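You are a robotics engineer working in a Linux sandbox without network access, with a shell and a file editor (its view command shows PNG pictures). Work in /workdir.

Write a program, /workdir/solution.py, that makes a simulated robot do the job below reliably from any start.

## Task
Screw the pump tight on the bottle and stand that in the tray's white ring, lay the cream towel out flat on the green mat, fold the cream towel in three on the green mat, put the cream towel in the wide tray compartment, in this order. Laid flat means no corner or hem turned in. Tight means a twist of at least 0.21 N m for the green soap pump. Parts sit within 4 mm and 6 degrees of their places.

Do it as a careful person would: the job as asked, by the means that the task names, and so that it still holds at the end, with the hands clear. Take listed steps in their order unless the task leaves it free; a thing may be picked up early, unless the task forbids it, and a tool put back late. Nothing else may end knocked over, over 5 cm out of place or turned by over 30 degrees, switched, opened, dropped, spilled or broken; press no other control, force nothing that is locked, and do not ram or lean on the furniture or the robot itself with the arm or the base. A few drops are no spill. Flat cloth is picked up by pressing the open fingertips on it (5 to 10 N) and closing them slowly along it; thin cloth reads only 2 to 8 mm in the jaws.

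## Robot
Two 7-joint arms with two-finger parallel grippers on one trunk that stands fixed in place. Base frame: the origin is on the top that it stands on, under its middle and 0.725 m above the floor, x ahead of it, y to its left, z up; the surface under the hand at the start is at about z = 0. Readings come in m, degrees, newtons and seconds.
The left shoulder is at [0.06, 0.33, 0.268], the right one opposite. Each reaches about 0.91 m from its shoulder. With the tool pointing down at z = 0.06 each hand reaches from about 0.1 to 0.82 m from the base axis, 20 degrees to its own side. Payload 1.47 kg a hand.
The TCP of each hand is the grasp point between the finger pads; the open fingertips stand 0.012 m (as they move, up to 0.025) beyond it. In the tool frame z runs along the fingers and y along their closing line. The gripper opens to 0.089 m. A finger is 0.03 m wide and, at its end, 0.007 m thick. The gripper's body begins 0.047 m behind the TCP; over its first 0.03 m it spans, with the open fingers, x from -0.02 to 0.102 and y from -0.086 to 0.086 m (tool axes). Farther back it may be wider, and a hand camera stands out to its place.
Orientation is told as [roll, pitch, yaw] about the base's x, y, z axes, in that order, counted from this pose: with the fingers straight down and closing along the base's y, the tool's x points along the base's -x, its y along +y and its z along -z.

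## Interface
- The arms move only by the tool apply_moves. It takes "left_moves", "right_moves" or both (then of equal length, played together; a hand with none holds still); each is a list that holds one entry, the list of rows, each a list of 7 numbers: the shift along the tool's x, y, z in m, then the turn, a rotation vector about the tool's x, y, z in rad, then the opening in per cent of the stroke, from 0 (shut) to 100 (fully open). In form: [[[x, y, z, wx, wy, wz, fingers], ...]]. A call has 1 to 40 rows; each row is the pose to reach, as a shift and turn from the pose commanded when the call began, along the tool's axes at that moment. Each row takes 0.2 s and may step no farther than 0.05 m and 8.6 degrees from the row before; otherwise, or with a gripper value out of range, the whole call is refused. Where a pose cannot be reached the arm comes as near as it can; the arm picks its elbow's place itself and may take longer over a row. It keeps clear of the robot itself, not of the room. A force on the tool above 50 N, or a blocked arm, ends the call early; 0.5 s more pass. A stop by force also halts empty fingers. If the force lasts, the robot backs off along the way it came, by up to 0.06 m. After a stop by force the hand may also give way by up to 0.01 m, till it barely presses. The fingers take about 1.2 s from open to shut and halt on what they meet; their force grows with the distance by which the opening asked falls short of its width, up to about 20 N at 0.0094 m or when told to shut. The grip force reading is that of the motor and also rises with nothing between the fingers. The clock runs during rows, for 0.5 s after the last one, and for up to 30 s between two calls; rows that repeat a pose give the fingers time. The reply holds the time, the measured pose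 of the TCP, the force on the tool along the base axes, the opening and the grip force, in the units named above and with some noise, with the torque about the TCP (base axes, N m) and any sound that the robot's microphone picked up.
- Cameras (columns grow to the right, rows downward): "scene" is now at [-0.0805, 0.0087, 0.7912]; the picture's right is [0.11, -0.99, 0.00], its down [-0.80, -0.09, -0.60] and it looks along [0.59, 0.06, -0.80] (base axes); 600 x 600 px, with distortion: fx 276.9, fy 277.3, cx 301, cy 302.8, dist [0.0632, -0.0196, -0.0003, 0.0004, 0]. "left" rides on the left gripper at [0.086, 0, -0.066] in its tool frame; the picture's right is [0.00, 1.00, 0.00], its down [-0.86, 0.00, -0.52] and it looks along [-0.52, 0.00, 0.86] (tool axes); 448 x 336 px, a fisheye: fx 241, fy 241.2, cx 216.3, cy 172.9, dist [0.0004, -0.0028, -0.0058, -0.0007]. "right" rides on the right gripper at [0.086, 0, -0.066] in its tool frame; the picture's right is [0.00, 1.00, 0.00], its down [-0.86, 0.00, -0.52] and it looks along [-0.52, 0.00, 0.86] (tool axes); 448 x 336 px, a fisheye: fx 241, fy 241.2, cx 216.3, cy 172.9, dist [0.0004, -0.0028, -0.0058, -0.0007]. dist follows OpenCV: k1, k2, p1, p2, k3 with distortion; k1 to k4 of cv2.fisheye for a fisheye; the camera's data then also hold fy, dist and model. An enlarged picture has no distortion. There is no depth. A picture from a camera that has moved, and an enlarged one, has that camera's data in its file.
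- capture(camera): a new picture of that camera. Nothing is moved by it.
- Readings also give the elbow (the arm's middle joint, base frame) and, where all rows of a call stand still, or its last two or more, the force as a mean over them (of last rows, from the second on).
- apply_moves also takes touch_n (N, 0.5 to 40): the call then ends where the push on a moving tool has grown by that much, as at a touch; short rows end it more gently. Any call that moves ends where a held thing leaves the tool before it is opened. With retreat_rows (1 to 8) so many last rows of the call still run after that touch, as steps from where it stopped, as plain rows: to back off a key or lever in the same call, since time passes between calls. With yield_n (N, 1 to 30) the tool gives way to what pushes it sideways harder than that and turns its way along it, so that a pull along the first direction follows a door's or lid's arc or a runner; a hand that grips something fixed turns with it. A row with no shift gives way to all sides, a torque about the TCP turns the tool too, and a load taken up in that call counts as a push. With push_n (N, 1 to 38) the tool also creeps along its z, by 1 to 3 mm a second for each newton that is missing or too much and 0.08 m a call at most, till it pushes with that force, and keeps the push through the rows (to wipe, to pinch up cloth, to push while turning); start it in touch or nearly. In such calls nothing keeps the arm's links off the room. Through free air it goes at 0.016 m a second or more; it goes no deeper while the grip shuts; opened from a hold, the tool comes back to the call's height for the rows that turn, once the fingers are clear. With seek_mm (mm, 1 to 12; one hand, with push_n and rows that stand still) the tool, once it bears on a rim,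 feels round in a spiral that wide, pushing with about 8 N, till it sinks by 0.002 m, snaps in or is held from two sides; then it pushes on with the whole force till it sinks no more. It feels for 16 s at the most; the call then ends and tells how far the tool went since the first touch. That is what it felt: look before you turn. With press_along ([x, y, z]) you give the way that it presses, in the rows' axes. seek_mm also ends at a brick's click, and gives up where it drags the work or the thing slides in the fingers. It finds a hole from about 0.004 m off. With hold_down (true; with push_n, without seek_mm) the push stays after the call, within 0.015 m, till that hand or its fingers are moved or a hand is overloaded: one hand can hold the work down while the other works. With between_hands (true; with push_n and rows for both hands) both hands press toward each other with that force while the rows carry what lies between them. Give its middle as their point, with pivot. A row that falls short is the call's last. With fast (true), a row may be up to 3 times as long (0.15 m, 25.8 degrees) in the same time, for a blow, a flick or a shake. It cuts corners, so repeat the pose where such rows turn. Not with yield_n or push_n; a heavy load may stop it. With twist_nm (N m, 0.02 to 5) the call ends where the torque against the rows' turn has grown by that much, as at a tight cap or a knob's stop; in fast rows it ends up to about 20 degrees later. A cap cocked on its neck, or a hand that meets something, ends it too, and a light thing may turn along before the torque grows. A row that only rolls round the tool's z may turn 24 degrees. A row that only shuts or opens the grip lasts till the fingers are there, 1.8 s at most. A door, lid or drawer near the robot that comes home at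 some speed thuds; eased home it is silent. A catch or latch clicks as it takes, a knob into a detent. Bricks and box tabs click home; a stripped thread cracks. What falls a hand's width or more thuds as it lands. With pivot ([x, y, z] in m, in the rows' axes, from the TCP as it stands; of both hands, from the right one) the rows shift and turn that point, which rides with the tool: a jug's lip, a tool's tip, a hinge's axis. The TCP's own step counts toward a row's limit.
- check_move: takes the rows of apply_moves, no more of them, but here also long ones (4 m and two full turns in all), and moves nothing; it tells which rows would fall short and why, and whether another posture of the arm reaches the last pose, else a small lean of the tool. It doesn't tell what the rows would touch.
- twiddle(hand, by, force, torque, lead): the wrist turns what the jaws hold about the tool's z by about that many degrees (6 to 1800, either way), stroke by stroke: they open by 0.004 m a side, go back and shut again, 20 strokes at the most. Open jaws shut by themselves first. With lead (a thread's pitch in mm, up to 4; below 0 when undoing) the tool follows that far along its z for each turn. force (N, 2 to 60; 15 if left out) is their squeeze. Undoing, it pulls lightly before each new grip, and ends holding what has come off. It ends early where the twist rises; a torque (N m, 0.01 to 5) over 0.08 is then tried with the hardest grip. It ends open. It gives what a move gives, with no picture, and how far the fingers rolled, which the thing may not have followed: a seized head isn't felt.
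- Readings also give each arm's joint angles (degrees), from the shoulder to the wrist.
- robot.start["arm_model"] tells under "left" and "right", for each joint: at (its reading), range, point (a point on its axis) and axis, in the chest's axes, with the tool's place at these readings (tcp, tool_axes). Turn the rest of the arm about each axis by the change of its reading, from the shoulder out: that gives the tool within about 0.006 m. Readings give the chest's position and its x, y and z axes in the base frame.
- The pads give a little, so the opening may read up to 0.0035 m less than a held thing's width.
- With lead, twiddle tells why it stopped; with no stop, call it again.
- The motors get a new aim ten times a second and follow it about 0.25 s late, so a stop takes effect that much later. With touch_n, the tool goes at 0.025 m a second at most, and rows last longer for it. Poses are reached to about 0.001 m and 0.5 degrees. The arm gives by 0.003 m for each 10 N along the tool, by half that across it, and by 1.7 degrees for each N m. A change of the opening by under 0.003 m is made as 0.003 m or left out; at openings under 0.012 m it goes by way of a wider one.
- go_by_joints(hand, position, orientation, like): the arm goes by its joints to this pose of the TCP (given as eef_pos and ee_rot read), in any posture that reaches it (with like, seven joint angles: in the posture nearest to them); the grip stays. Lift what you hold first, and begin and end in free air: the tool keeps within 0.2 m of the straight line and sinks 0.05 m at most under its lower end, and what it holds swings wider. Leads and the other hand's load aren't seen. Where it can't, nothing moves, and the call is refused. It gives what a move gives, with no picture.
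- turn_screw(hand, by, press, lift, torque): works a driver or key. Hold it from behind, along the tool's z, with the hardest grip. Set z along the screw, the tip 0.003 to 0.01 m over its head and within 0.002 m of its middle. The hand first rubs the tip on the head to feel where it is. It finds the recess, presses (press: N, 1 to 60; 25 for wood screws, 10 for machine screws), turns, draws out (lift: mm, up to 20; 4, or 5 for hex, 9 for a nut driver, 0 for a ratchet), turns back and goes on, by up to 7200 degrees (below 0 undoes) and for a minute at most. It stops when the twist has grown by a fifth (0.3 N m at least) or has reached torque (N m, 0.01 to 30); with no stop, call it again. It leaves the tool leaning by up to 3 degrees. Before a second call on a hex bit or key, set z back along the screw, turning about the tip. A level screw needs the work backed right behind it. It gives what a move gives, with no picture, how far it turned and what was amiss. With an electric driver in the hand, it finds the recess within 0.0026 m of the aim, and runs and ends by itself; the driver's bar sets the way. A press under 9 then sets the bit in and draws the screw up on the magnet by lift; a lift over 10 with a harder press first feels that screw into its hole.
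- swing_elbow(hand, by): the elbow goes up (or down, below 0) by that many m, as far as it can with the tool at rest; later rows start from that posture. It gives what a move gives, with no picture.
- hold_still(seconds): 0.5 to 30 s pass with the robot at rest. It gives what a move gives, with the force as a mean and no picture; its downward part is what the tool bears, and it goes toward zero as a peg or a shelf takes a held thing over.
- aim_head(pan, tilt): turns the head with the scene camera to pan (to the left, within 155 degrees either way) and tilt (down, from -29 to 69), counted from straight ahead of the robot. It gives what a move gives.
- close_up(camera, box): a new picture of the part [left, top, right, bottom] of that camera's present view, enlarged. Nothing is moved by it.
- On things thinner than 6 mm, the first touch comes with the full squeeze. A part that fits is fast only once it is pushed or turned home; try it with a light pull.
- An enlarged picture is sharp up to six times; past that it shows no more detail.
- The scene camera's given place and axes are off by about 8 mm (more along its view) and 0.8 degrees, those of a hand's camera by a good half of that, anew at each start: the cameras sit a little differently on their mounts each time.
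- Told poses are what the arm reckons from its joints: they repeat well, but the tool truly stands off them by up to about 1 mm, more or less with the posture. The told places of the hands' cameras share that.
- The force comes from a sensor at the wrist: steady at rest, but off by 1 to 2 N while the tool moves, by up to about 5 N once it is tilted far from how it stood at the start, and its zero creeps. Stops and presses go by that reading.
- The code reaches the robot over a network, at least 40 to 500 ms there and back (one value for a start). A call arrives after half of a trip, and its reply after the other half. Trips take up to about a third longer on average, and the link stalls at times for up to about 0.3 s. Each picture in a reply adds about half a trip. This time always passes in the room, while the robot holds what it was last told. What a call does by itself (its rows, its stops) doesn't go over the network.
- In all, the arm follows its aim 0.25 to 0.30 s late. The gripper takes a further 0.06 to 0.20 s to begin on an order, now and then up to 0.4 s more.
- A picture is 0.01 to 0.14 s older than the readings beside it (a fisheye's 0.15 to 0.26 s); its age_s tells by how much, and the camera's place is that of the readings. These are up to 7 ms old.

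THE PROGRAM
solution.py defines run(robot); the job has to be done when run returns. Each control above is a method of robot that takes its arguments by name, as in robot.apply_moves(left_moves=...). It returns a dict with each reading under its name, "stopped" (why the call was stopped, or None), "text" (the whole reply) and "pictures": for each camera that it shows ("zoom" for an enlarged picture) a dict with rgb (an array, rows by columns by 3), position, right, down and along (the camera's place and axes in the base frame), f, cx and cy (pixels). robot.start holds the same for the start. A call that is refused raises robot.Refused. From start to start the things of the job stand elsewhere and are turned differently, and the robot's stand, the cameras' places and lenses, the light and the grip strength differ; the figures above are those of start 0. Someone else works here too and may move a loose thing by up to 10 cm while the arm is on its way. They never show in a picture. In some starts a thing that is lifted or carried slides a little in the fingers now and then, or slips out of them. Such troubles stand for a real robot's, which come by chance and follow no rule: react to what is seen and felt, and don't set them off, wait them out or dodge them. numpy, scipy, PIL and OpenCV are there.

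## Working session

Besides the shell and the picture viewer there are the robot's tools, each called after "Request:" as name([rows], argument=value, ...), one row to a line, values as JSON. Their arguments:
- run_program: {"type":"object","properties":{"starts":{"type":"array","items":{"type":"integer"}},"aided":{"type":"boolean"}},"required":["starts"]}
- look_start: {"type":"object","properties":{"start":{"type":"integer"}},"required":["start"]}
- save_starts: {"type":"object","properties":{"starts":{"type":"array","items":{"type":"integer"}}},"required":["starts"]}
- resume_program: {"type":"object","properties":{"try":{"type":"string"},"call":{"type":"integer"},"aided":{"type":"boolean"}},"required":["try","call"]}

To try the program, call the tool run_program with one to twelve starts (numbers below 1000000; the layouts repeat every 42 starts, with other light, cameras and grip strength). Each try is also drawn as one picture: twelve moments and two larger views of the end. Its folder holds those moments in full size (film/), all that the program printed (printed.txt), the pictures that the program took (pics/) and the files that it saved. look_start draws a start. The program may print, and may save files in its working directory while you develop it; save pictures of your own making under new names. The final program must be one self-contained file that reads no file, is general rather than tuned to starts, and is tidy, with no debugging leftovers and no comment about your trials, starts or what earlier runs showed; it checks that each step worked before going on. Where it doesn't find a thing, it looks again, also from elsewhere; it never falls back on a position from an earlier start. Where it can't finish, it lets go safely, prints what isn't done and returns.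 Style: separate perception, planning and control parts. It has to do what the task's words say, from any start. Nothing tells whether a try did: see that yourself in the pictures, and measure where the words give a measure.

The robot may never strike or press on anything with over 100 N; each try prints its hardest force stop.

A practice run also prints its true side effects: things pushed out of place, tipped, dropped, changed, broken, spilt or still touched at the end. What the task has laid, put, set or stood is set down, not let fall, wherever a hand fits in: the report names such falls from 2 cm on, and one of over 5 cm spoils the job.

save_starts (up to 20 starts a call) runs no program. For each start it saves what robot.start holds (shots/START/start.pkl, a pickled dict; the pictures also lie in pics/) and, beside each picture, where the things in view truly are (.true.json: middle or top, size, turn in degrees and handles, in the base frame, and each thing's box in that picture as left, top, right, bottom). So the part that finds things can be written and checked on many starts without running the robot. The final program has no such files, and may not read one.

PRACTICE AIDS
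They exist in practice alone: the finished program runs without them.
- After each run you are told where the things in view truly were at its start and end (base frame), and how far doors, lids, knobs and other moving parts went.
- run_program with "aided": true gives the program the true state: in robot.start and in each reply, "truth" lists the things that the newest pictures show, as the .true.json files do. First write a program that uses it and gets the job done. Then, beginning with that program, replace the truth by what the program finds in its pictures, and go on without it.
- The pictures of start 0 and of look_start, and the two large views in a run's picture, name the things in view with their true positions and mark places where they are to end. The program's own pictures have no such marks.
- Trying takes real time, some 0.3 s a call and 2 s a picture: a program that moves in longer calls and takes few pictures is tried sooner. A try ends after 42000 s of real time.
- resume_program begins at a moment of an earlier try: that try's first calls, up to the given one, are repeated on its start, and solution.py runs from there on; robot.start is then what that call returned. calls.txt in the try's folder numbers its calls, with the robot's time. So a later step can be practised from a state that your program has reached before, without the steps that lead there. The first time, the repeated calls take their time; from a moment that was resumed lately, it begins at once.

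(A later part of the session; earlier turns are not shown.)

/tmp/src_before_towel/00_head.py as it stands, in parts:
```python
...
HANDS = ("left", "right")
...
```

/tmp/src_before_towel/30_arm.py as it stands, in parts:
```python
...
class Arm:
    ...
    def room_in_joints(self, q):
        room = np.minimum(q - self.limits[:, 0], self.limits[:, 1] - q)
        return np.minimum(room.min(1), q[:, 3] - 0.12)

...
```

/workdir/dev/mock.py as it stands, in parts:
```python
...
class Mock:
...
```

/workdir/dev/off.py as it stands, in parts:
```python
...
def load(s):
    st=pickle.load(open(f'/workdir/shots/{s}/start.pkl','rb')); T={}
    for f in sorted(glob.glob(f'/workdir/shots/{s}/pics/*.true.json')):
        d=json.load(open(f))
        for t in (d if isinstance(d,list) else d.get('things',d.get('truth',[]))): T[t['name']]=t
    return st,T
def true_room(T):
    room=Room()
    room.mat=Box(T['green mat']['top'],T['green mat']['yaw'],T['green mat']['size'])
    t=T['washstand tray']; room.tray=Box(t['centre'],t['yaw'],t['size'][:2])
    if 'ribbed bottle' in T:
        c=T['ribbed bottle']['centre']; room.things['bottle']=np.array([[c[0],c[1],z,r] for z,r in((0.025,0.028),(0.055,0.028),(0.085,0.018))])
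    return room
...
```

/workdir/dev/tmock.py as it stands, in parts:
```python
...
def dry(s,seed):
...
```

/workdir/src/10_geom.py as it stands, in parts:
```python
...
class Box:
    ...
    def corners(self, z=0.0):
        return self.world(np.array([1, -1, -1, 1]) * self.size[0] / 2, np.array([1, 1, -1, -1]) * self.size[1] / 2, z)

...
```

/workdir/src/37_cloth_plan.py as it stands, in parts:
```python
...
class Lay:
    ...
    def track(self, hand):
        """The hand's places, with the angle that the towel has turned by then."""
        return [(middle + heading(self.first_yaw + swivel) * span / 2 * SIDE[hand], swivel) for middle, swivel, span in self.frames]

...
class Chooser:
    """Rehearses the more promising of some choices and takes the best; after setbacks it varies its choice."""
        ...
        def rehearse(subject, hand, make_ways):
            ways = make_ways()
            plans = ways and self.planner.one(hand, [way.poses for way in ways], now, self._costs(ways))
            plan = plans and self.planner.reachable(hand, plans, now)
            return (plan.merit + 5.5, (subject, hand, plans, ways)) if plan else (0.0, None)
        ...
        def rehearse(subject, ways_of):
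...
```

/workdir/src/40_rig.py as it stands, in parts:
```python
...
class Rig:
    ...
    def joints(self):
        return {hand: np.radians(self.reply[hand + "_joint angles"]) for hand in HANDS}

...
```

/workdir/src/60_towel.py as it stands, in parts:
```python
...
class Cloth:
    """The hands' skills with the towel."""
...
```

```bash
cd /workdir; export OMP_NUM_THREADS=1 OPENBLAS_NUM_THREADS=1; cat > /tmp/d.py <<'E'
import sys; A=sys.argv[1:]; __name__='x'
exec(open('/workdir/dev/tmock.py').read())
b0=Chooser._best
def desc(x):
    if isinstance(x,Lay): return f"Lay {x.first_yaw:.0f}>{x.first_yaw+x.swivel:.0f} {x.site.size} from "+' '.join(str(x.points[h][:2].round(2)) for h in HANDS)+' start '+' '.join(str(x.track(h)[-4][0].round(2)) for h in HANDS)+' end '+' '.join(str(x.track(h)[-1][0][:2].round(2)) for h in HANDS)
    if isinstance(x,Trail): return f'Trail {x.hand} {x.site.centre[:2].round(2)} {x.site.yaw:.0f}'
    return f'Box {x.centre[:2].round(2)} {x.yaw:.0f}'
def best(self,choices,rehearse,most=10):
    choices=list(choices); C={id(c[1]):c[0] for c in choices}; print('CHOOSE',len(choices))
    def r(*c):
        t=time.time(); m,res=rehearse(*c); print(f'   {C[id(c[0])]:.1f}',desc(c[0]),f'-> {m:.1f} ({time.time()-t:.1f}s)'); return m,res
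    return b0(self,choices,r,most)
Chooser._best=best
am=Mock.apply_moves
def apply(s,**k):
    r=am(s,**k)
    if r['text']: print('  SHORT',{h:np.degrees(s.q[h]).round().tolist() for h in HANDS},s.short[-1])
    return r
Mock.apply_moves=apply
t0=Cloth.take
def take(s,plans,p):
    print('   plan',{h:(np.degrees(s.rig.planner.arms[h].room_in_joints(q.joints).min()).round(1).item(),np.degrees(q.joints[[0,-1]]).round().astype(int).tolist()) for h,q in plans.items()}); t0(s,plans,p)
Cloth.take=take
dry(int(A[0]),0)
E
(timeout 25 python3 -u /tmp/d.py 0 > /tmp/a.txt &); timeout 40 python3 -u /tmp/d.py 36 >/tmp/b.txt; head -22 /tmp/a.txt; head -50 /tmp/b.txt
```

```text
CHOOSE 0
CHOOSE 24
   0.8 Trail left [0.29 0.11] 90 -> 9.3 (2.6s)
   0.8 Trail right [0.29 0.11] 90 -> 9.7 (2.0s)
   1.7 Trail left [0.38 0.12] 60 -> 9.6 (2.9s)
CHOOSE 2
   0.1 Lay 90>90 [0.48 0.22] from [0.29 0.14] [ 0.29 -0.11] start [0.14 0.28 0.27] [ 0.14 -0.06  0.27] end [0.38 0.32] [ 0.38 -0.09] -> 10.4 (1.4s)
   plan {'left': (19.2, [[32, -22, 12, 158, 6, 44, -52], [18, 11, -15, 139, 4, 53, -91]]), 'right': (25.1, [[46, -10, -4, 128, 4, 85, -49], [41, 9, -4, 144, 1, 27, -54]])}
CHOOSE 64
   4.0 Lay 151>90 [0.257 0.418] from [0.17 0.01] [ 0.39 -0.12] start [0.63 0.21 0.44] [0.63 0.   0.44] end [0.22 0.22] [ 0.22 -0.01] -> 9.7 (1.9s)
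   4.4 Lay 27>90 [0.257 0.418] from [0.4  0.34] [0.17 0.23] start [0.63 0.21 0.44] [0.63 0.   0.44] end [0.22 0.22] [ 0.22 -0.01] -> 8.2 (1.9s)
   4.4 Lay 27>-15 [0.257 0.418] from [0.4  0.34] [0.17 0.23] start [ 0.37 -0.14  0.44] [ 0.17 -0.09  0.44] end [0.49 0.25] [0.26 0.31] -> 10.2 (1.9s)
   plan {'left': (22.7, [[12, -18, -12, 155, -5, 43, 62], [11, 14, 0, 137, 0, 30, 26]]), 'right': (51.1, [[67, 24, 9, 103, -5, 53, 52], [62, 41, 10, 102, -22, 13, 103]])}
CHOOSE 72
   3.4 Lay 74>0 [0.418 0.257] from [0.52 0.29] [ 0.4  -0.11] start [0.57 0.27 0.28] [0.2  0.27 0.28] end [0.58 0.02] [0.19 0.02] -> 10.4 (0.9s)
   plan {'left': (42.2, [[-5, 1, 12, 135, 0, 44, 81], [24, 32, 4, 119, -16, 4, 43]]), 'right': (32.2, [[50, -3, -12, 140, -1, 43, -35], [69, 5, 1, 149, 0, 26, 70]])}
  SHORT {'left': [26.0, 33.0, 4.0, 118.0, -12.0, 4.0, 40.0], 'right': [185.0, -12.0, -117.0, 148.0, -23.0, 28.0, 87.0]} (51, 'right', array([0.185, 0.021, 0.034]))
  SHORT {'left': [26.0, 33.0, 4.0, 118.0, -12.0, 4.0, 40.0], 'right': [185.0, -12.0, -117.0, 148.0, -23.0, 28.0, 87.0]} (52, 'right', array([0.185, 0.021, 0.034]))
  SHORT {'left': [22.0, 22.0, 8.0, 118.0, -9.0, 15.0, 37.0], 'right': [185.0, 18.0, -115.0, 145.0, 24.0, 45.0, 52.0]} (53, 'right', array([0.185, 0.021, 0.114]))
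CHOOSE 72
   3.4 Lay 74>0 [0.418 0.257] from [0.52 0.29] [ 0.4  -0.11] start [0.57 0.27 0.28] [0.2  0.27 0.28] end [0.58 0.02] [0.19 0.02] -> 9.7 (1.0s)
   4.4 Lay 74>84 [0.418 0.257] from [0.52 0.29] [ 0.4  -0.11] start [0.17 0.34 0.28] [ 0.13 -0.03  0.28] end [0.42 0.33] [ 0.38 -0.06] -> 10.5 (0.9s)
CHOOSE 0
CHOOSE 16
   5.7 Trail left [ 0.17 -0.02] 84 -> 9.2 (2.2s)
   6.2 Trail right [ 0.17 -0.02] 84 -> 8.0 (1.9s)
CHOOSE 2
   2.4 Lay 84>84 [0.48 0.22] from [0.19 0.2 ] [ 0.16 -0.05] start [0.04 0.17 0.27] [ 0.01 -0.17  0.27] end [0.28 0.18] [ 0.24 -0.23] -> 9.3 (1.1s)
   plan {'left': (18.6, [[38, -40, -1, 151, 5, 91, -59], [33, 2, -1, 150, 5, 50, -68]]), 'right': (12.4, [[60, -18, 12, 155, 5, 43, -17], [41, -9, -15, 163, 2, 48, -59]])}
CHOOSE 72
   12.1 Lay 148>105 [0.257 0.418] from [ 0.04 -0.12] [ 0.26 -0.25] start [0.3  0.22 0.44] [0.35 0.02 0.44] end [-0.1   0.13] [-0.04 -0.09] -> 2.6 (1.2s)
   12.4 Lay 24>105 [0.257 0.418] from [0.29 0.21] [0.06 0.1 ] start [0.3  0.22 0.44] [0.35 0.02 0.44] end [-0.1   0.13] [-0.04 -0.09] -> 0.0 (1.1s)
   14.3 Lay 148>90 [0.257 0.418] from [ 0.04 -0.12] [ 0.26 -0.25] start [0.28 0.14 0.44] [ 0.28 -0.07  0.44] end [-0.13  0.15] [-0.13 -0.08] -> 0.0 (0.3s)
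   14.4 Lay 24>90 [0.257 0.418] from [0.29 0.21] [0.06 0.1 ] start [0.28 0.14 0.44] [ 0.28 -0.07  0.44] end [-0.13  0.15] [-0.13 -0.08] -> 0.0 (1.0s)
   15.6 Lay 148>120 [0.257 0.418] from [ 0.04 -0.12] [ 0.26 -0.25] start [0.26 0.24 0.44] [0.37 0.05 0.44] end [-0.09  0.04] [ 0.02 -0.16] -> 0.0 (0.3s)
   16.2 Lay 24>120 [0.257 0.418] from [0.29 0.21] [0.06 0.1 ] start [0.26 0.24 0.44] [0.37 0.06 0.44] end [-0.09  0.04] [ 0.02 -0.16] -> 0.0 (1.1s)
   17.1 Lay 148>186 [0.257 0.418] from [ 0.04 -0.12] [ 0.26 -0.25] start [-0.09  0.2   0.44] [0.12 0.22 0.44] end [-0.06 -0.21] [ 0.17 -0.18] -> 0.0 (0.3s)
   17.7 Lay 24>6 [0.257 0.418] from [0.29 0.21] [0.06 0.1 ] start [ 0.17 -0.26  0.44] [-0.04 -0.28  0.44] end [0.13 0.14] [-0.1   0.12] -> 0.0 (1.2s)
   17.8 Lay 148>135 [0.257 0.418] from [ 0.04 -0.12] [ 0.26 -0.25] start [0.2  0.29 0.44] [0.35 0.15 0.44] end [-0.1   0.01] [ 0.06 -0.15] -> 0.0 (0.3s)
   18.0 Lay 24>186 [0.257 0.418] from [0.29 0.21] [0.06 0.1 ] start [-0.09  0.2   0.44] [0.11 0.22 0.44] end [-0.06 -0.21] [ 0.17 -0.18] -> 0.0 (1.0s)
   plan {'left': (3.4, [[128, 25, -55, 114, 37, 77, 23], [168, -21, -50, 170, -36, 28, 77]]), 'right': (7.3, [[21, -42, -19, 170, 12, 60, 62], [71, -21, 52, 170, 37, 28, 163]])}
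CHOOSE 84
   13.7 Lay 13>90 [0.418 0.257] from [ 0.33 -0.02] [-0.08 -0.11] start [-0.13  0.15  0.28] [-0.13 -0.22  0.28] end [0.12 0.16] [ 0.12 -0.23] -> 0.0 (0.3s)
   15.0 Lay 103>105 [0.257 0.418] from [0.27 0.23] [ 0.33 -0.02] start [-0.15  0.09  0.44] [-0.1  -0.1   0.44] end [0.23 0.21] [ 0.29 -0.01] -> 0.0 (0.2s)
   15.4 Lay 13>60 [0.418 0.257] from [ 0.33 -0.02] [-0.08 -0.11] start [0.05 0.23 0.28] [-0.14 -0.09  0.28] end [0.26 0.11] [ 0.07 -0.22] -> 0.0 (0.4s)
   16.6 Lay 103>0 [0.257 0.418] from [0.27 0.23] [ 0.33 -0.02] start [0.13 0.21 0.44] [-0.06  0.21  0.44] end [ 0.15 -0.2 ] [-0.08 -0.2 ] -> 0.0 (0.6s)
   17.3 Lay 193>90 [0.418 0.257] from [-0.08 -0.11] [ 0.33 -0.02] start [0.19 0.15 0.28] [ 0.19 -0.22  0.28] end [-0.05  0.16] [-0.05 -0.23] -> 0.0 (0.1s)
   17.5 Lay 200>90 [0.418 0.257] from [-0.13  0.09] [0.27 0.23] start [-0.13  0.15  0.28] [-0.13 -0.22  0.28] end [0.12 0.16] [ 0.12 -0.23] -> 0.0 (0.3s)
   17.8 Lay 103>180 [0.257 0.418] from [0.27 0.23] [ 0.33 -0.02] start [-0.06 -0.28  0.44] [ 0.13 -0.28  0.44] end [-0.08  0.13] [0.15 0.13] -> 0.0 (0.2s)
   18.9 Lay 13>120 [0.418 0.257] from [ 0.33 -0.02] [-0.08 -0.11] start [-0.13  0.08  0.28] [ 0.06 -0.24  0.28] end [0.08 0.21] [ 0.28 -0.12] -> 0.0 (0.3s)
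   19.3 Lay 13>30 [0.418 0.257] from [ 0.33 -0.02] [-0.08 -0.11] start [0.2  0.26 0.28] [-0.13  0.07  0.28] end [0.33 0.05] [-0.01 -0.14] -> 0.0 (0.4s)
   19.3 Lay 103>120 [0.257 0.418] from [0.27 0.23] [ 0.33 -0.02] start [-0.14 -0.01  0.44] [-0.05 -0.18  0.44] end [0.2  0.21] [0.31 0.01] -> 0.0 (0.2s)
CHOOSE 16
   6.2 Trail right [ 0.17 -0.02] 84 -> 3.6 (0.8s)
   12.0 Trail right [ 0.17 -0.01] 60 -> 4.4 (0.9s)
   12.8 Trail left [ 0.17 -0.02] 84 -> 0.0 (0.5s)
CHOOSE 2
   2.7 Lay 84>84 [0.48 0.22] from [0.17 0.02] [ 0.14 -0.23] start [0.04 0.17 0.27] [ 0.01 -0.17  0.27] end [0.28 0.18] [ 0.24 -0.23] -> 0.0 (1.5s)
   5.3 Lay 84>84 [0.48 0.22] from [0.17 0.02] [ 0.14 -0.23] start [0.33 0.14 0.27] [ 0.29 -0.2   0.27] end [0.1 0.2] [ 0.05 -0.21] -> 0.0 (1.5s)
CHOOSE 0
CHOOSE 16
   6.9 Trail right [ 0.17 -0.02] 84 -> 7.4 (1.6s)
   6.5 Trail left [ 0.17 -0.02] 84 -> 0.0 (2.2s)
   9.9 Trail left [ 0.17 -0.01] 60 -> 0.0 (2.3s)
CHOOSE 2
   2.7 Lay 84>84 [0.48 0.22] from [0.17 0.02] [ 0.14 -0.23] start [0.04 0.17 0.27] [ 0.01 -0.17  0.27] end [0.28 0.18] [ 0.24 -0.23] -> 0.0 (1.3s)
   5.3 Lay 84>84 [0.48 0.22] from [0.17 0.02] [ 0.14 -0.23] start [0.33 0.14 0.27] [ 0.29 -0.2   0.27] end [0.1 0.2] [ 0.05 -0.21] -> 0.0 (1.3s)
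CHOOSE 0
CHOOSE 16
   6.5 Trail left [ 0.17 -0.02] 84 -> 0.0 (2.2s)
   6.9 Trail right [ 0.17 -0.02] 84 -> 7.6 (1.6s)
```

```bash
cd /workdir; python3 - <<'E'
exec(open('/workdir/dev/off.py').read())
ims=[]
for s in (17,19,36):
    st,T=load(s); room=true_room(T); print(s,room.tray.corners()[:,:2].round(3).tolist(),T['cream towel']['centre'])
    im=st['pictures']['scene']['rgb'][230:530,150:450,::-1]; ims.append(cv2.resize(im,None,fx=2,fy=2,interpolation=cv2.INTER_CUBIC))
cv2.imwrite('/tmp/s1.png',np.hstack(ims))
E
```

```text
17 [[0.538, -0.351], [0.652, -0.117], [0.364, 0.023], [0.25, -0.211]] [0.16, -0.026, 0.017]
19 [[0.66, -0.144], [0.493, 0.055], [0.248, -0.15], [0.415, -0.349]] [0.159, -0.052, 0.018]
36 [[0.501, 0.103], [0.281, -0.035], [0.451, -0.307], [0.671, -0.169]] [0.159, 0.005, 0.018]
```

View /tmp/s1.png

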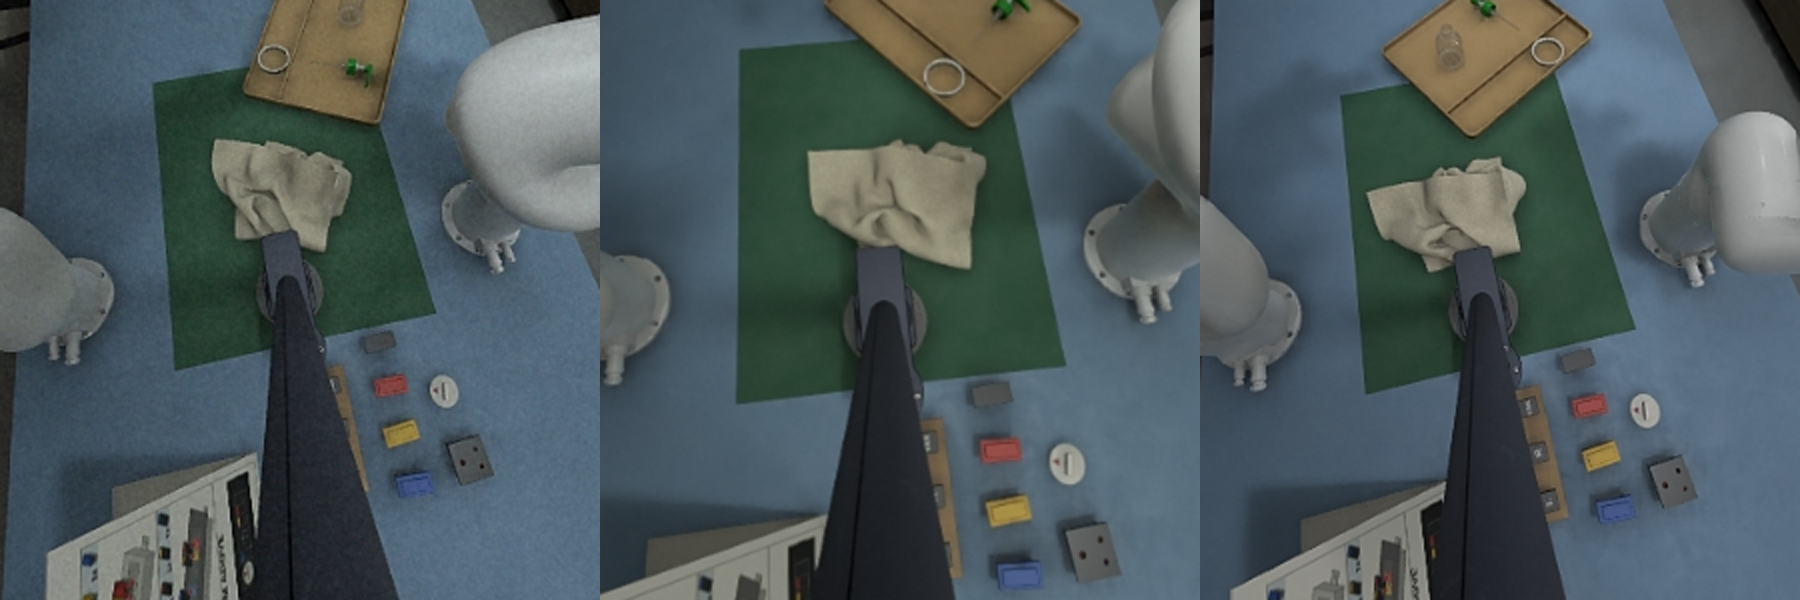

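```bash
cd /workdir; wc -l src/*.py dev/*.py; cat mk.sh; cat src/00_head.py src/10_geom.py
```

```text
    31 src/00_head.py
   103 src/10_geom.py
   107 src/20_pic.py
   109 src/21_scene.py
   147 src/22_pump_see.py
   191 src/24_towel_see.py
   119 src/30_arm.py
   167 src/35_plan.py
   147 src/36_pump_plan.py
   330 src/37_cloth_plan.py
   164 src/40_rig.py
   166 src/45_eyes.py
   376 src/50_pump.py
   152 src/60_towel.py
    73 src/62_laundry.py
    23 dev/e1.py
    13 dev/e10.py
     6 dev/e11.py
    35 dev/e12.py
    23 dev/e2.py
    17 dev/e3.py
    26 dev/e4.py
    80 dev/e5.py
    82 dev/e6.py
    24 dev/e7.py
    60 dev/e8.py
    15 dev/e9.py
     9 dev/fmt.py
    48 dev/hooks.py
     1 dev/ids.py
    15 dev/kin0.py
    96 dev/lib0.py
    42 dev/mock.py
    58 dev/off.py
    18 dev/ov.py
    57 dev/pmock.py
    10 dev/quick.py
    19 dev/sites.py
     4 dev/sub.py
    43 dev/tmock.py
    22 dev/tp.py
    22 dev/track_test.py
    16 dev/tv.py
    46 dev/wrap.py
  3312 total
#!/bin/bash
# mk.sh experiment.py : library + hooks + experiment
cd /workdir; cat src/[0-8]*.py dev/hooks.py "$@" > solution.py; python3 -m py_compile solution.py && date
"""Screws the pump on the bottle, stands it in the ring, then flattens, folds and stows the towel.

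Parts, in this order: geometry, perception, planning, control, and the job itself.
Lengths are in metres; angles are in degrees, except for joint vectors (radians).
"""
import itertools

import cv2
import numpy as np
from scipy import ndimage, optimize
from scipy.spatial.transform import Rotation

HANDS = ("left", "right")
OTHER = {"left": "right", "right": "left"}
SIDE = {"left": 1.0, "right": -1.0}
UP = np.array([0.0, 0.0, 1.0])
TOOL_DOWN = np.diag([-1.0, 1.0, -1.0])
STROKE = 0.089
TOWEL_SIZE = np.array([0.418, 0.257])
CAMERA_IN_TOOL = np.array([0.086, 0.0, -0.066])
SIGHT_PITCH = 17.0          # from the tool's z to the middle of the view that the fingers leave free


class Failure(Exception):
    """A step could not be done."""


class Mishap(Failure):
    """An attempt went wrong in a way that a fresh look and another attempt may mend."""


# ---------------------------------------------------------------- geometry

def unit(v):
    v = np.asarray(v, float)
    return v / np.linalg.norm(v, axis=-1, keepdims=True)


def at_height(point, z):
    return np.array([point[0], point[1], z], float)


def heading(yaw):
    return np.array([np.cos(np.radians(yaw)), np.sin(np.radians(yaw)), 0.0])


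def bearing(v):
    return float(np.degrees(np.arctan2(v[1], v[0])))


def wrap(angle, period=360.0):
    return (angle + period / 2) % period - period / 2


def turn(axis, angle):
    return Rotation.from_rotvec(unit(axis) * angle, degrees=True).as_matrix()


def tool(yaw, lean=0.0, towards=None):
    """Tool axes with the fingers down and the camera facing `yaw`; `lean` tips the fingers that way, or `towards`."""
    return turn(heading((yaw if towards is None else towards) + 90), -lean) @ turn(UP, yaw) @ TOOL_DOWN


def axes_from_reading(angles):
    return Rotation.from_euler("xyz", angles, degrees=True).as_matrix() @ TOOL_DOWN


def reading_from_axes(axes):
    spin = axes @ TOOL_DOWN.T
    yaw = bearing(spin[:, 0])
    rest = turn(UP, -yaw) @ spin
    return np.array([bearing([rest[1, 1], -rest[1, 2]]), bearing([rest[0, 0], -rest[2, 0]]), yaw])


def viewpoint(target, yaw, distance, depression=90.0):
    """Tool pose from which the hand's camera looks at a target."""
    axes = tool(yaw, 90.0 - depression - SIGHT_PITCH)
    sight = tool(yaw, 90.0 - depression)[:, 2]
    return np.asarray(target) - sight * distance - axes @ CAMERA_IN_TOOL, axes


class Box:
    """A level rectangle; its first side runs along `yaw`."""

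    def __init__(self, centre, yaw, size):
        self.centre, self.yaw, self.size = at_height(centre, 0.0), float(yaw), np.asarray(size, float)
        self.along, self.across = heading(yaw), heading(yaw + 90)

    def local(self, points):
        offset = np.asarray(points)[..., :2] - self.centre[:2]
        return np.stack([offset @ self.along[:2], offset @ self.across[:2]], -1)

    def world(self, u, v, z=0.0):
        u, v = np.asarray(u, float)[..., None], np.asarray(v, float)[..., None]
        return self.centre + u * self.along + v * self.across + z * UP

    def corners(self, z=0.0):
        return self.world(np.array([1, -1, -1, 1]) * self.size[0] / 2, np.array([1, 1, -1, -1]) * self.size[1] / 2, z)

    def grid(self, *counts):
        """Points that are spread evenly over the rectangle, its outline included."""
        u, v = np.meshgrid(*(np.linspace(-0.5, 0.5, count) * size for count, size in zip(counts, self.size)))
        return self.world(u.ravel(), v.ravel())

    def facing(self, yaw):
        """The same rectangle with its first side as near to a bearing as may be."""
        quarters = int(round((yaw - self.yaw) / 90))
        return Box(self.centre, self.yaw + 90 * quarters, self.size[::-1] if quarters % 2 else self.size)

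    def distance(self, points):
        """Level distance to the outline, negative inside."""
        excess = np.abs(self.local(points)) - self.size / 2
        return np.linalg.norm(np.maximum(excess, 0), axis=-1) + np.minimum(excess.max(-1), 0)


def steps_between(a, b, step, step_angle):
    angle = np.degrees(Rotation.from_matrix(a[1].T @ b[1]).magnitude())
    return max(1, int(np.ceil(max(np.linalg.norm(b[0] - a[0]) / step, angle / step_angle) - 1e-6)))


def interpolate(a, b, count):
    """`count` poses from just after pose a up to pose b."""
    spin = Rotation.from_matrix(a[1].T @ b[1]).as_rotvec()
    return [(a[0] + (b[0] - a[0]) * t, a[1] @ Rotation.from_rotvec(spin * t).as_matrix())
            for t in np.arange(1, count + 1) / count]


def smoothed(start, track, width=5):
    """The running mean of a track of poses: it sets off and stops gently, so that what hangs from the hand hardly swings."""
    poses = [start] * (width - 1) + track + track[-1:] * (width - 1)
    positions, spins = np.array([pose[0] for pose in poses]), Rotation.from_matrix([pose[1] for pose in poses])
    return [(positions[i:i + width].mean(0), spins[i:i + width].mean().as_matrix()) for i in range(len(poses) - width + 1)]
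```

```bash
cd /workdir; cat src/37_cloth_plan.py
```

```text
# ---------------------------------------------------------------- planning: the towel

PINCH_HEIGHT = 0.02
FINGER_REACH = 0.025            # of the shut fingers beyond the TCP
HOVER_HEIGHT = 0.12
LAY_HEIGHT = 0.034
HANG_HEIGHT = 0.52
HEM_INSET = 0.028               # from a hem to the middle of the fingers that pinch it
SIDE_INSET = 0.02               # and from the hem's end
DIAGONAL_SPAN = 0.41
DOUBLED_SIZE = np.array([0.48, 0.22])
FEET = [(0.0, 0.0, 0.05), (0.06, 0.33, 0.075), (0.06, -0.33, 0.075)]         # of the pole and the arms: x, y, radius


def compartment(tray):
    return Box(tray.world(*COMPARTMENT_IN_TRAY), tray.yaw + 90, COMPARTMENT_SIZE[::-1])


def gap_to_circles(points, circles):
    return np.min([np.linalg.norm(points[..., :2] - (x, y), axis=-1) - radius for x, y, radius in circles], axis=0)


class Sites:
    """Rates places for the towel: on the mat, give or take `overhang`, and clear of all that stands about."""

    def __init__(self, room, overhang):
        self.mat, self.view = room.mat, room.clutter.view
        points = self.view.points
        standing = FEET + [thing[-1, [0, 1, 3]] + [0, 0, 0.015] for thing in room.things.values()]
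        wishes = [(room.tray.distance(points), 0.025, 0.015), (room.clutter.field, 0.03, 0.012),
                  (gap_to_circles(points, standing), 0.03, 0.02)]
        self.crowding = sum((np.maximum(wish - gap, 0) / scale) ** 2 + np.maximum(-gap, 0) / 0.003 for gap, wish, scale in wishes)
        self.field = self.crowding + (np.maximum(room.mat.distance(points) + 0.012, 0) / overhang) ** 2

    def _costs(self, centres, yaw, size):
        shape = Box([0, 0], yaw, size)
        values = self.view.at(self.field, centres[:, None] + np.vstack([shape.grid(45, 2), shape.grid(2, 27), shape.grid(7, 5)]))
        return values.max(1) + 2 * values.mean(1) + np.sum((centres[:, :2] - [0.4, 0.0]) ** 2, axis=1) / 0.25 ** 2

    def cost(self, box):
        return float(self._costs(box.centre[None], box.yaw, box.size)[0])

    def crowded(self, middle, yaw, length):
        """How hemmed in a line is."""
        return float(self.view.at(self.crowding, Box(middle, yaw, [length, 0]).grid(15, 1)).max())

    def best(self, size):
        """The better sites for a rectangle as (cost, box), the best first; they differ in their bearings."""
        found = []
        for quarter, slant in itertools.product((0, 90), (0, -6, 6, -15, 15, -30, 30, 45)):
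            yaw, centre = 90 + wrap(self.mat.yaw + quarter + slant - 90, 180), self.mat.centre
            for reach in (0.3, 0.04):
                centres = Box(centre, self.mat.yaw, [reach, reach]).grid(15, 15)
                costs = self._costs(centres, yaw, size)
                centre = centres[costs.argmin()]
            found.append((costs.min() + abs(slant) / 60, Box(centre, yaw, size)))
        found.sort(key=lambda site: site[0])
        return [site for i, site in enumerate(found) if site[0] < found[0][0] + 6
                and all(abs(wrap(site[1].yaw - better.yaw, 180)) > 10 for _, better in found[:i])]


class Pinch:
    """A way of pinching the cloth at a point.

    `outlet` is the bearing in which the cloth leaves the fingers; they close across it, turned by `twist`."""

    def __init__(self, point, outlet, twist, opening, cost=0.0, lean=0.0, scoop=0.0):
        self.point, self.outlet, self.twist, self.opening, self.cost, self.lean = point, outlet, twist, opening, cost, lean
        self.axes = turn(heading(outlet - 90), scoop) @ tool(outlet + twist, lean)

    def pose(self, height):
        tip = self.point + UP * (height - PINCH_HEIGHT + 0.015 * abs(np.sin(np.radians(self.lean))))
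        return tip - self.axes[:, 2] * PINCH_HEIGHT, self.axes

    def held(self, position, outlet, lean=(0.0, 0.0)):
        """The pose that holds the cloth at a position with its outlet turned to a bearing."""
        return position, tool(outlet + self.twist, *lean)


class Way:
    """A script that begins over a pinch and goes on from it."""

    def __init__(self, pinch, poses, cost=0.0):
        self.pinch, self.cost = pinch, pinch.cost + cost
        self.poses = [pinch.pose(HOVER_HEIGHT), pinch.pose(PINCH_HEIGHT)] + poses


def fingers_clear(room, point, yaw, opening):
    """Whether the open fingertips can land at a point without meeting the tray's walls, the robot or anything else."""
    spots = Box(point, yaw, [0.034, opening + 0.03]).grid(3, 7)
    walls = room.tray.distance(spots)
    inside = compartment(room.tray).distance(spots).max() < 0
    return (inside or walls.min() > 0.004) and gap_to_circles(spots, FEET).min() > 0.005 and room.clutter.distance(spots).min() > 0


def pinches_among(room, places, outlet, opening, scoop=0.0):
    """Pinches at the cheapest of the places (cost, point, twist) that are clear, with the hand turned and leant variously."""
    clear = [place for place in sorted(places, key=lambda place: place[0]) if fingers_clear(room, place[1], outlet + place[2], opening)]
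    return [Pinch(room.floor(point), outlet, twist + flip, opening, cost + abs(lean) / 20, lean, scoop)
            for cost, point, twist in clear[:2] for flip in (0, 180) for lean in (0, 25, -25)]


def corner_pinches(room, corner):
    """Wide pinches that gather a corner from both sides."""
    places = [(60 * more + abs(twist) / 30, corner.point + heading(corner.inward) * (0.025 + more), twist)
              for more in (0.0, 0.01, 0.025, 0.045, 0.075) for twist in (0, -20, 20, -45, 45, 90)]
    return pinches_among(room, places, corner.inward, 0.071)


def hem_pinches(room, hem, corner, style=None):
    """Pinches that raise a ridge along a hem, near one of its ends."""
    inset, aside, twist, opening = style or (HEM_INSET, SIDE_INSET, 90, 0.04)
    along = hem.along if corner is hem.corners[0] else -hem.along
    places = [(40 * more + 120 * deeper, corner.point + along * (aside + more) - hem.outward * (inset + deeper), twist)
              for more in (0.0, 0.02, 0.045) for deeper in (0.0, 0.012, 0.025)]
    return pinches_among(room, places, bearing(-hem.outward), opening)


def from_foot(hand, point):
    return point - [0.06, 0.33 * SIDE[hand], 0.07]


def strain(hand, point):
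    """How hard a point is on an arm: too near its foot, too far away, or across the pole."""
    distance = np.linalg.norm(from_foot(hand, point))
    return max(0.22 - distance, 0) / 0.03 + max(distance - 0.68, 0) / 0.05 + (point[1] * SIDE[hand] < 0.05) * max(0.2 - point[0], 0) / 0.04


def leaning(hand, point, angle):
    """A lean (angle, bearing) that eases a point: outwards for reach, inwards near the arm's own foot."""
    offset, angle = from_foot(hand, point), min(angle, 25) if point[2] < 0.1 else angle
    if np.linalg.norm(offset[:2]) < 0.32 and np.linalg.norm(offset) < 0.45:
        return 0.9 * angle, bearing(-offset - [0.15, 0, 0])
    return (angle, bearing(offset)) if np.linalg.norm(offset) > 0.55 else (0, 0)


class Lay:
    """Holding the towel up by two points and drawing it down on a site.

    The site's first side points from the right hand to the left one; the hands go across it, `sense` times to its right.
    `spans` are the distances between them while they lift and once the cloth is taut."""

    def __init__(self, points, over, site, sense, spans, inset):
        self.points, self.site, self.span, self.onward = points, site, spans[1], -site.across * sense
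        self.first_yaw = 90 + wrap(bearing(points["left"] - points["right"]) - 90)
        self.swivel = 90 + wrap(site.yaw - 90) - self.first_yaw
        depth, onward = site.size[1], self.onward
        top = depth - inset + 0.035
        end = site.centre + onward * (depth / 2 - inset - 0.017)
        self.start = end - onward * (depth - inset + 0.016)
        self.frames = [(over + (self.start - over) * t + UP * (top + 0.045 - 0.03 * t), self.swivel * t, spans[0])
                       for t in np.linspace(0, 1, 2 + int(abs(self.swivel) // 45))]
        self.frames += [(middle, self.swivel, self.span) for middle in (
            self.start + onward * 0.07 + UP * (top - 0.06), end - onward * 0.04 + UP * (LAY_HEIGHT + 0.012), end + UP * LAY_HEIGHT)]

    def track(self, hand):
        """The hand's places, with the angle that the towel has turned by then."""
        return [(middle + heading(self.first_yaw + swivel) * span / 2 * SIDE[hand], swivel) for middle, swivel, span in self.frames]

    def cost(self, sites):
        """How awkward it is likely to be; infinite where the hands would cross."""
        slants = np.abs([self.first_yaw - 90, self.first_yaw + self.swivel - 90])
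        if slants.max() > 112:
            return np.inf
        strains = [strain(hand, point) for hand in HANDS for point in (self.points[hand], self.track(hand)[-4][0], self.track(hand)[-1][0])]
        return (0.5 * np.sum((slants / 90) ** 2) + abs(self.swivel) / 150 + 0.6 * sum(strains)
                + 0.1 * sites.crowded(self.start, self.site.yaw, self.span))

    def ways(self, hand, pinches, slacks=(0,)):
        track = self.track(hand)
        return [Way(pinch, [pinch.pose(0.07)] + [pinch.held(p, pinch.outlet + swivel + slack, leaning(hand, p, lean)) for p, swivel in track],
                    abs(slack) / 40 + lean / 125) for pinch in pinches for slack in slacks for lean in (0, 25, 50)]


class Trail:
    """Lifting the towel by one point and drawing it down again, so that its lowest corner lies out on the site."""

    def __init__(self, site, hand):
        self.site, self.hand, self.aside = site, hand, site.along * SIDE[hand]
        self.start, self.outlet = site.centre - self.aside * 0.07, bearing(-self.aside)
        self.points = [self.start + self.aside * run + UP * height
                       for run, height in ((0.0, HANG_HEIGHT), (0.08, 0.44), (0.29, 0.22), (0.29, 0.06))]

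    def ways(self, pinches):
        return [Way(pinch, [pinch.pose(0.2)] + [pinch.held(p, self.outlet + slack, leaning(self.hand, p, lean)) for p in self.points],
                    abs(slack) / 120 + lean / 250)
                for pinch in pinches for slack in (0, -60, 60, -120, 120) for lean in (0, 25, 50)]

    def is_whole(self, tail):
        """Whether the tail came down as early as it does when the towel hangs from a corner."""
        return (tail - self.start) @ self.aside < 0.11

    def lays(self, tail):
        """Laying the towel down doubled, with its tail in the other hand."""
        return [Lay({self.hand: self.points[2], OTHER[self.hand]: tail}, self.site.centre, self.site, sense, (0.34, DIAGONAL_SPAN), 0.0)
                for sense in (1, -1)]


def trails(room, sites, corner):
    """Choices (cost, trail, hand, ways) for trailing the towel from a corner; the hand must not hide the tail from the head."""
    pinches = corner_pinches(room, corner)
    for (cost, site), half_turn, hand in itertools.product(sites.best(DOUBLED_SIZE), (0, 180), HANDS):
        trail = Trail(site.facing(site.yaw + half_turn), hand)
        cost += min(lay.cost(sites) for lay in trail.lays(trail.start)) + strain(hand, corner.point) + 8 * max(-trail.aside[0] - 0.2, 0)
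        yield cost, trail, hand, lambda trail=trail: trail.ways(pinches)


def hem_lays(room, sites, hem):
    """Choices (cost, lay, ways of a hand) for laying the towel out by one of its hems."""
    square = {corner: corner.fault < 1.6 and corner.angle > 70 for corner in hem.corners}
    pinches = {c: hem_pinches(room, hem, c) if square[c] else corner_pinches(room, c) for c in hem.corners}
    if not all(pinches.values()):
        return
    held = [pinches[corner][0].point for corner in hem.corners]
    over, span = at_height(np.mean(held, 0) - hem.outward * 0.35 * hem.depth, 0.0), hem.length - 2 * SIDE_INSET
    spans = min(span, np.linalg.norm(held[0] - held[1])) - 0.005, span + 0.012
    for (cost, site), half_turn, sense in itertools.product(sites.best(TOWEL_SIZE), (0, 180), (1, -1)):
        corners = dict(zip(HANDS, hem.corners[::-sense]))
        lay = Lay({hand: corners[hand].point for hand in HANDS}, over, site.facing(site.yaw + half_turn + 90 * (not hem.long)),
                  sense, spans, HEM_INSET)
        yield (hem.fault + cost + lay.cost(sites), lay,
               lambda hand, lay=lay, at=corners: lay.ways(hand, pinches[at[hand]], (0,) if square[at[hand]] else (0, -30, 30)))


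def diagonal_lays(room, sites, trail, held, pose, tail):
    """Choices for laying the trailed towel down doubled, with its tail in the second hand."""
    hand, other = trail.hand, OTHER[trail.hand]
    pinches = {hand: [Pinch(at_height(pose[0], 0.0), trail.outlet, held.twist, held.opening)], other: corner_pinches(room, tail)}

    def ways(lay, h):
        found = lay.ways(h, pinches[h], (0, -30, 30, -70, 70))
        for way in found if h == hand else []:
            way.poses[:3] = [pose] * 3
        return found
    return [(lay.cost(sites), lay, lambda h, lay=lay: ways(lay, h)) for lay in trail.lays(tail.point)]


def fold_ways(pinches, crease, out, tip_over, below):
    """Turning the flap that lies towards `out` over a crease, onto cloth that is `below` thick."""
    ways = []
    for pinch in pinches:
        reach, poses = 2 * (pinch.point - crease) @ out - VAR["short"](pinch), []
        for angle in (25, 60, 90, 120, 155, 180):
            share, rise = (1 - np.cos(np.radians(angle))) / 2, np.sin(np.radians(angle)) * 0.36 * reach
            axes = turn(np.cross(out, UP), tip_over * angle / 180) @ pinch.axes
            tips = pinch.point - out * reach * share + UP * (rise + 0.004 + angle / 180 * (below + 0.004 + tip_over / 7000))
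            poses.append((tips - axes[:, 2] * FINGER_REACH, axes))
        away = poses[-1][0] + (-out * 0.045 if VAR["sweep"] else -axes[:, 2] * 0.04)
        ways.append(Way(pinch, poses + [(away, axes), (away + UP * 0.06, axes)]))
    return ways


def folds(room, seen, box, flap, below):
    """Choices for turning a flap over with both hands, from the end that the box faces."""
    tips, crease = seen.tips(box), box.world(box.size[0] / 2 - flap, 0)
    hem = Hem(tips[3], tips[0], False)
    pinches = {corner: hem_pinches(room, hem, corner, VAR["fold"]) for corner in hem.corners}
    for sense, (rank, tip_over) in itertools.product((1, -1), enumerate(VAR["tip"])):
        corners = dict(zip(HANDS, hem.corners[::-sense]))
        if hem.along[1] * sense > -0.4:
            yield (3.0 * rank - hem.along[1] * sense, box,
                   lambda hand, at=corners, tip_over=tip_over: fold_ways(pinches[at[hand]], crease, box.along, tip_over, below))


def stow_ways(room, packet):
    """Taking the folded towel by one end, carrying it to the tray and drawing it down into the compartment."""
    (inset, twist, opening, scoop), place, ways = VAR["stow"], compartment(room.tray), []
    drop = packet.size[0] - inset
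    for end, sense in itertools.product((1, -1), (1, -1)):
        places = [(40 * abs(aside), packet.world(end * (packet.size[0] / 2 - inset), aside), twist) for aside in (0.0, -0.02, 0.02)]
        onward = place.along * sense
        last = place.centre + onward * (packet.size[0] / 2 - inset - 0.02) + UP * (TRAY_FLOOR + LAY_HEIGHT + 0.006)
        first = at_height(last - onward * (drop + 0.005), TRAY_FLOOR + drop + 0.035)
        passing = [gap_to_circles(np.linspace(packet.centre, first, 12), thing[:, [0, 1, 3]]).min() for thing in room.things.values()]
        height = drop + (0.18 if min(passing, default=1.0) < 0.11 else 0.09)
        points = [at_height(first + onward * 0.03, height), first, first + onward * 0.06 - UP * 0.05,
                  last - onward * 0.035 + UP * 0.018, last, last + UP * 0.1]
        for pinch, tilt in itertools.product(pinches_among(room, places, bearing(-end * packet.along), opening, scoop), (0, 25, -25, 45)):
            axes = tool(bearing(-onward) + pinch.twist, tilt, bearing(-onward))
            ways.append(Way(pinch, [pinch.pose(0.05), (at_height(packet.centre, height), pinch.axes)] + [(p, axes) for p in points],
                            abs(tilt - 10) / 50))
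    return ways


class Chooser:
    """Rehearses the more promising of some choices and takes the best; after setbacks it varies its choice."""

    def __init__(self, planner):
        self.planner, self.doubt, self.chance = planner, 0.0, np.random.default_rng(0)

    def _best(self, choices, rehearse, most=10):
        found = []
        costed = [(choice[0] + self.doubt * self.chance.normal(), choice[1:]) for choice in choices if np.isfinite(choice[0])]
        for cost, choice in sorted(costed, key=lambda pair: pair[0])[:most]:
            if len(found) == 3 or any(merit - paid > 11.0 - cost for merit, paid, _ in found):
                break
            merit, result = rehearse(*choice)
            found += [(merit, cost, result)] if result else []
        return max(found, key=lambda option: option[0] - option[1])[2] if found else None

    def _costs(self, ways):
        return np.array([way.cost for way in ways]) + 0.3 * self.doubt * self.chance.normal(size=len(ways))

    def one(self, choices, now):
        """For choices (cost, subject, hand, ways): the best subject, hand, plans and ways; or None."""
        def rehearse(subject, hand, make_ways):
            ways = make_ways()
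            plans = ways and self.planner.one(hand, [way.poses for way in ways], now, self._costs(ways))
            plan = plans and self.planner.reachable(hand, plans, now)
            return (plan.merit + 5.5, (subject, hand, plans, ways)) if plan else (0.0, None)
        return self._best(choices, rehearse)

    def two(self, choices, now, from_here=()):
        """For choices (cost, subject, ways of a hand): the best subject, plans and pinches, in the order of moving; or None."""
        def rehearse(subject, ways_of):
            ways = {hand: ways_of(hand) for hand in HANDS}
            plans = all(ways.values()) and self.planner.both({h: [way.poses for way in ways[h]] for h in HANDS}, now,
                                                             {h: self._costs(ways[h]) for h in HANDS}, from_here)
            for order in (HANDS, HANDS[::-1]) if plans else ():
                places, moving = dict(now), [hand for hand in order if hand not in from_here]
                for hand in moving:
                    if not self.planner.route(hand, plans[hand].joints[0], places):
                        break
                    places[hand] = plans[hand].joints[0]
                else:
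                    return plans["left"].merit, (subject, plans, {h: ways[h][plans[h].index].pinch for h in moving})
            return 0.0, None
        return self._best(choices, rehearse)
```

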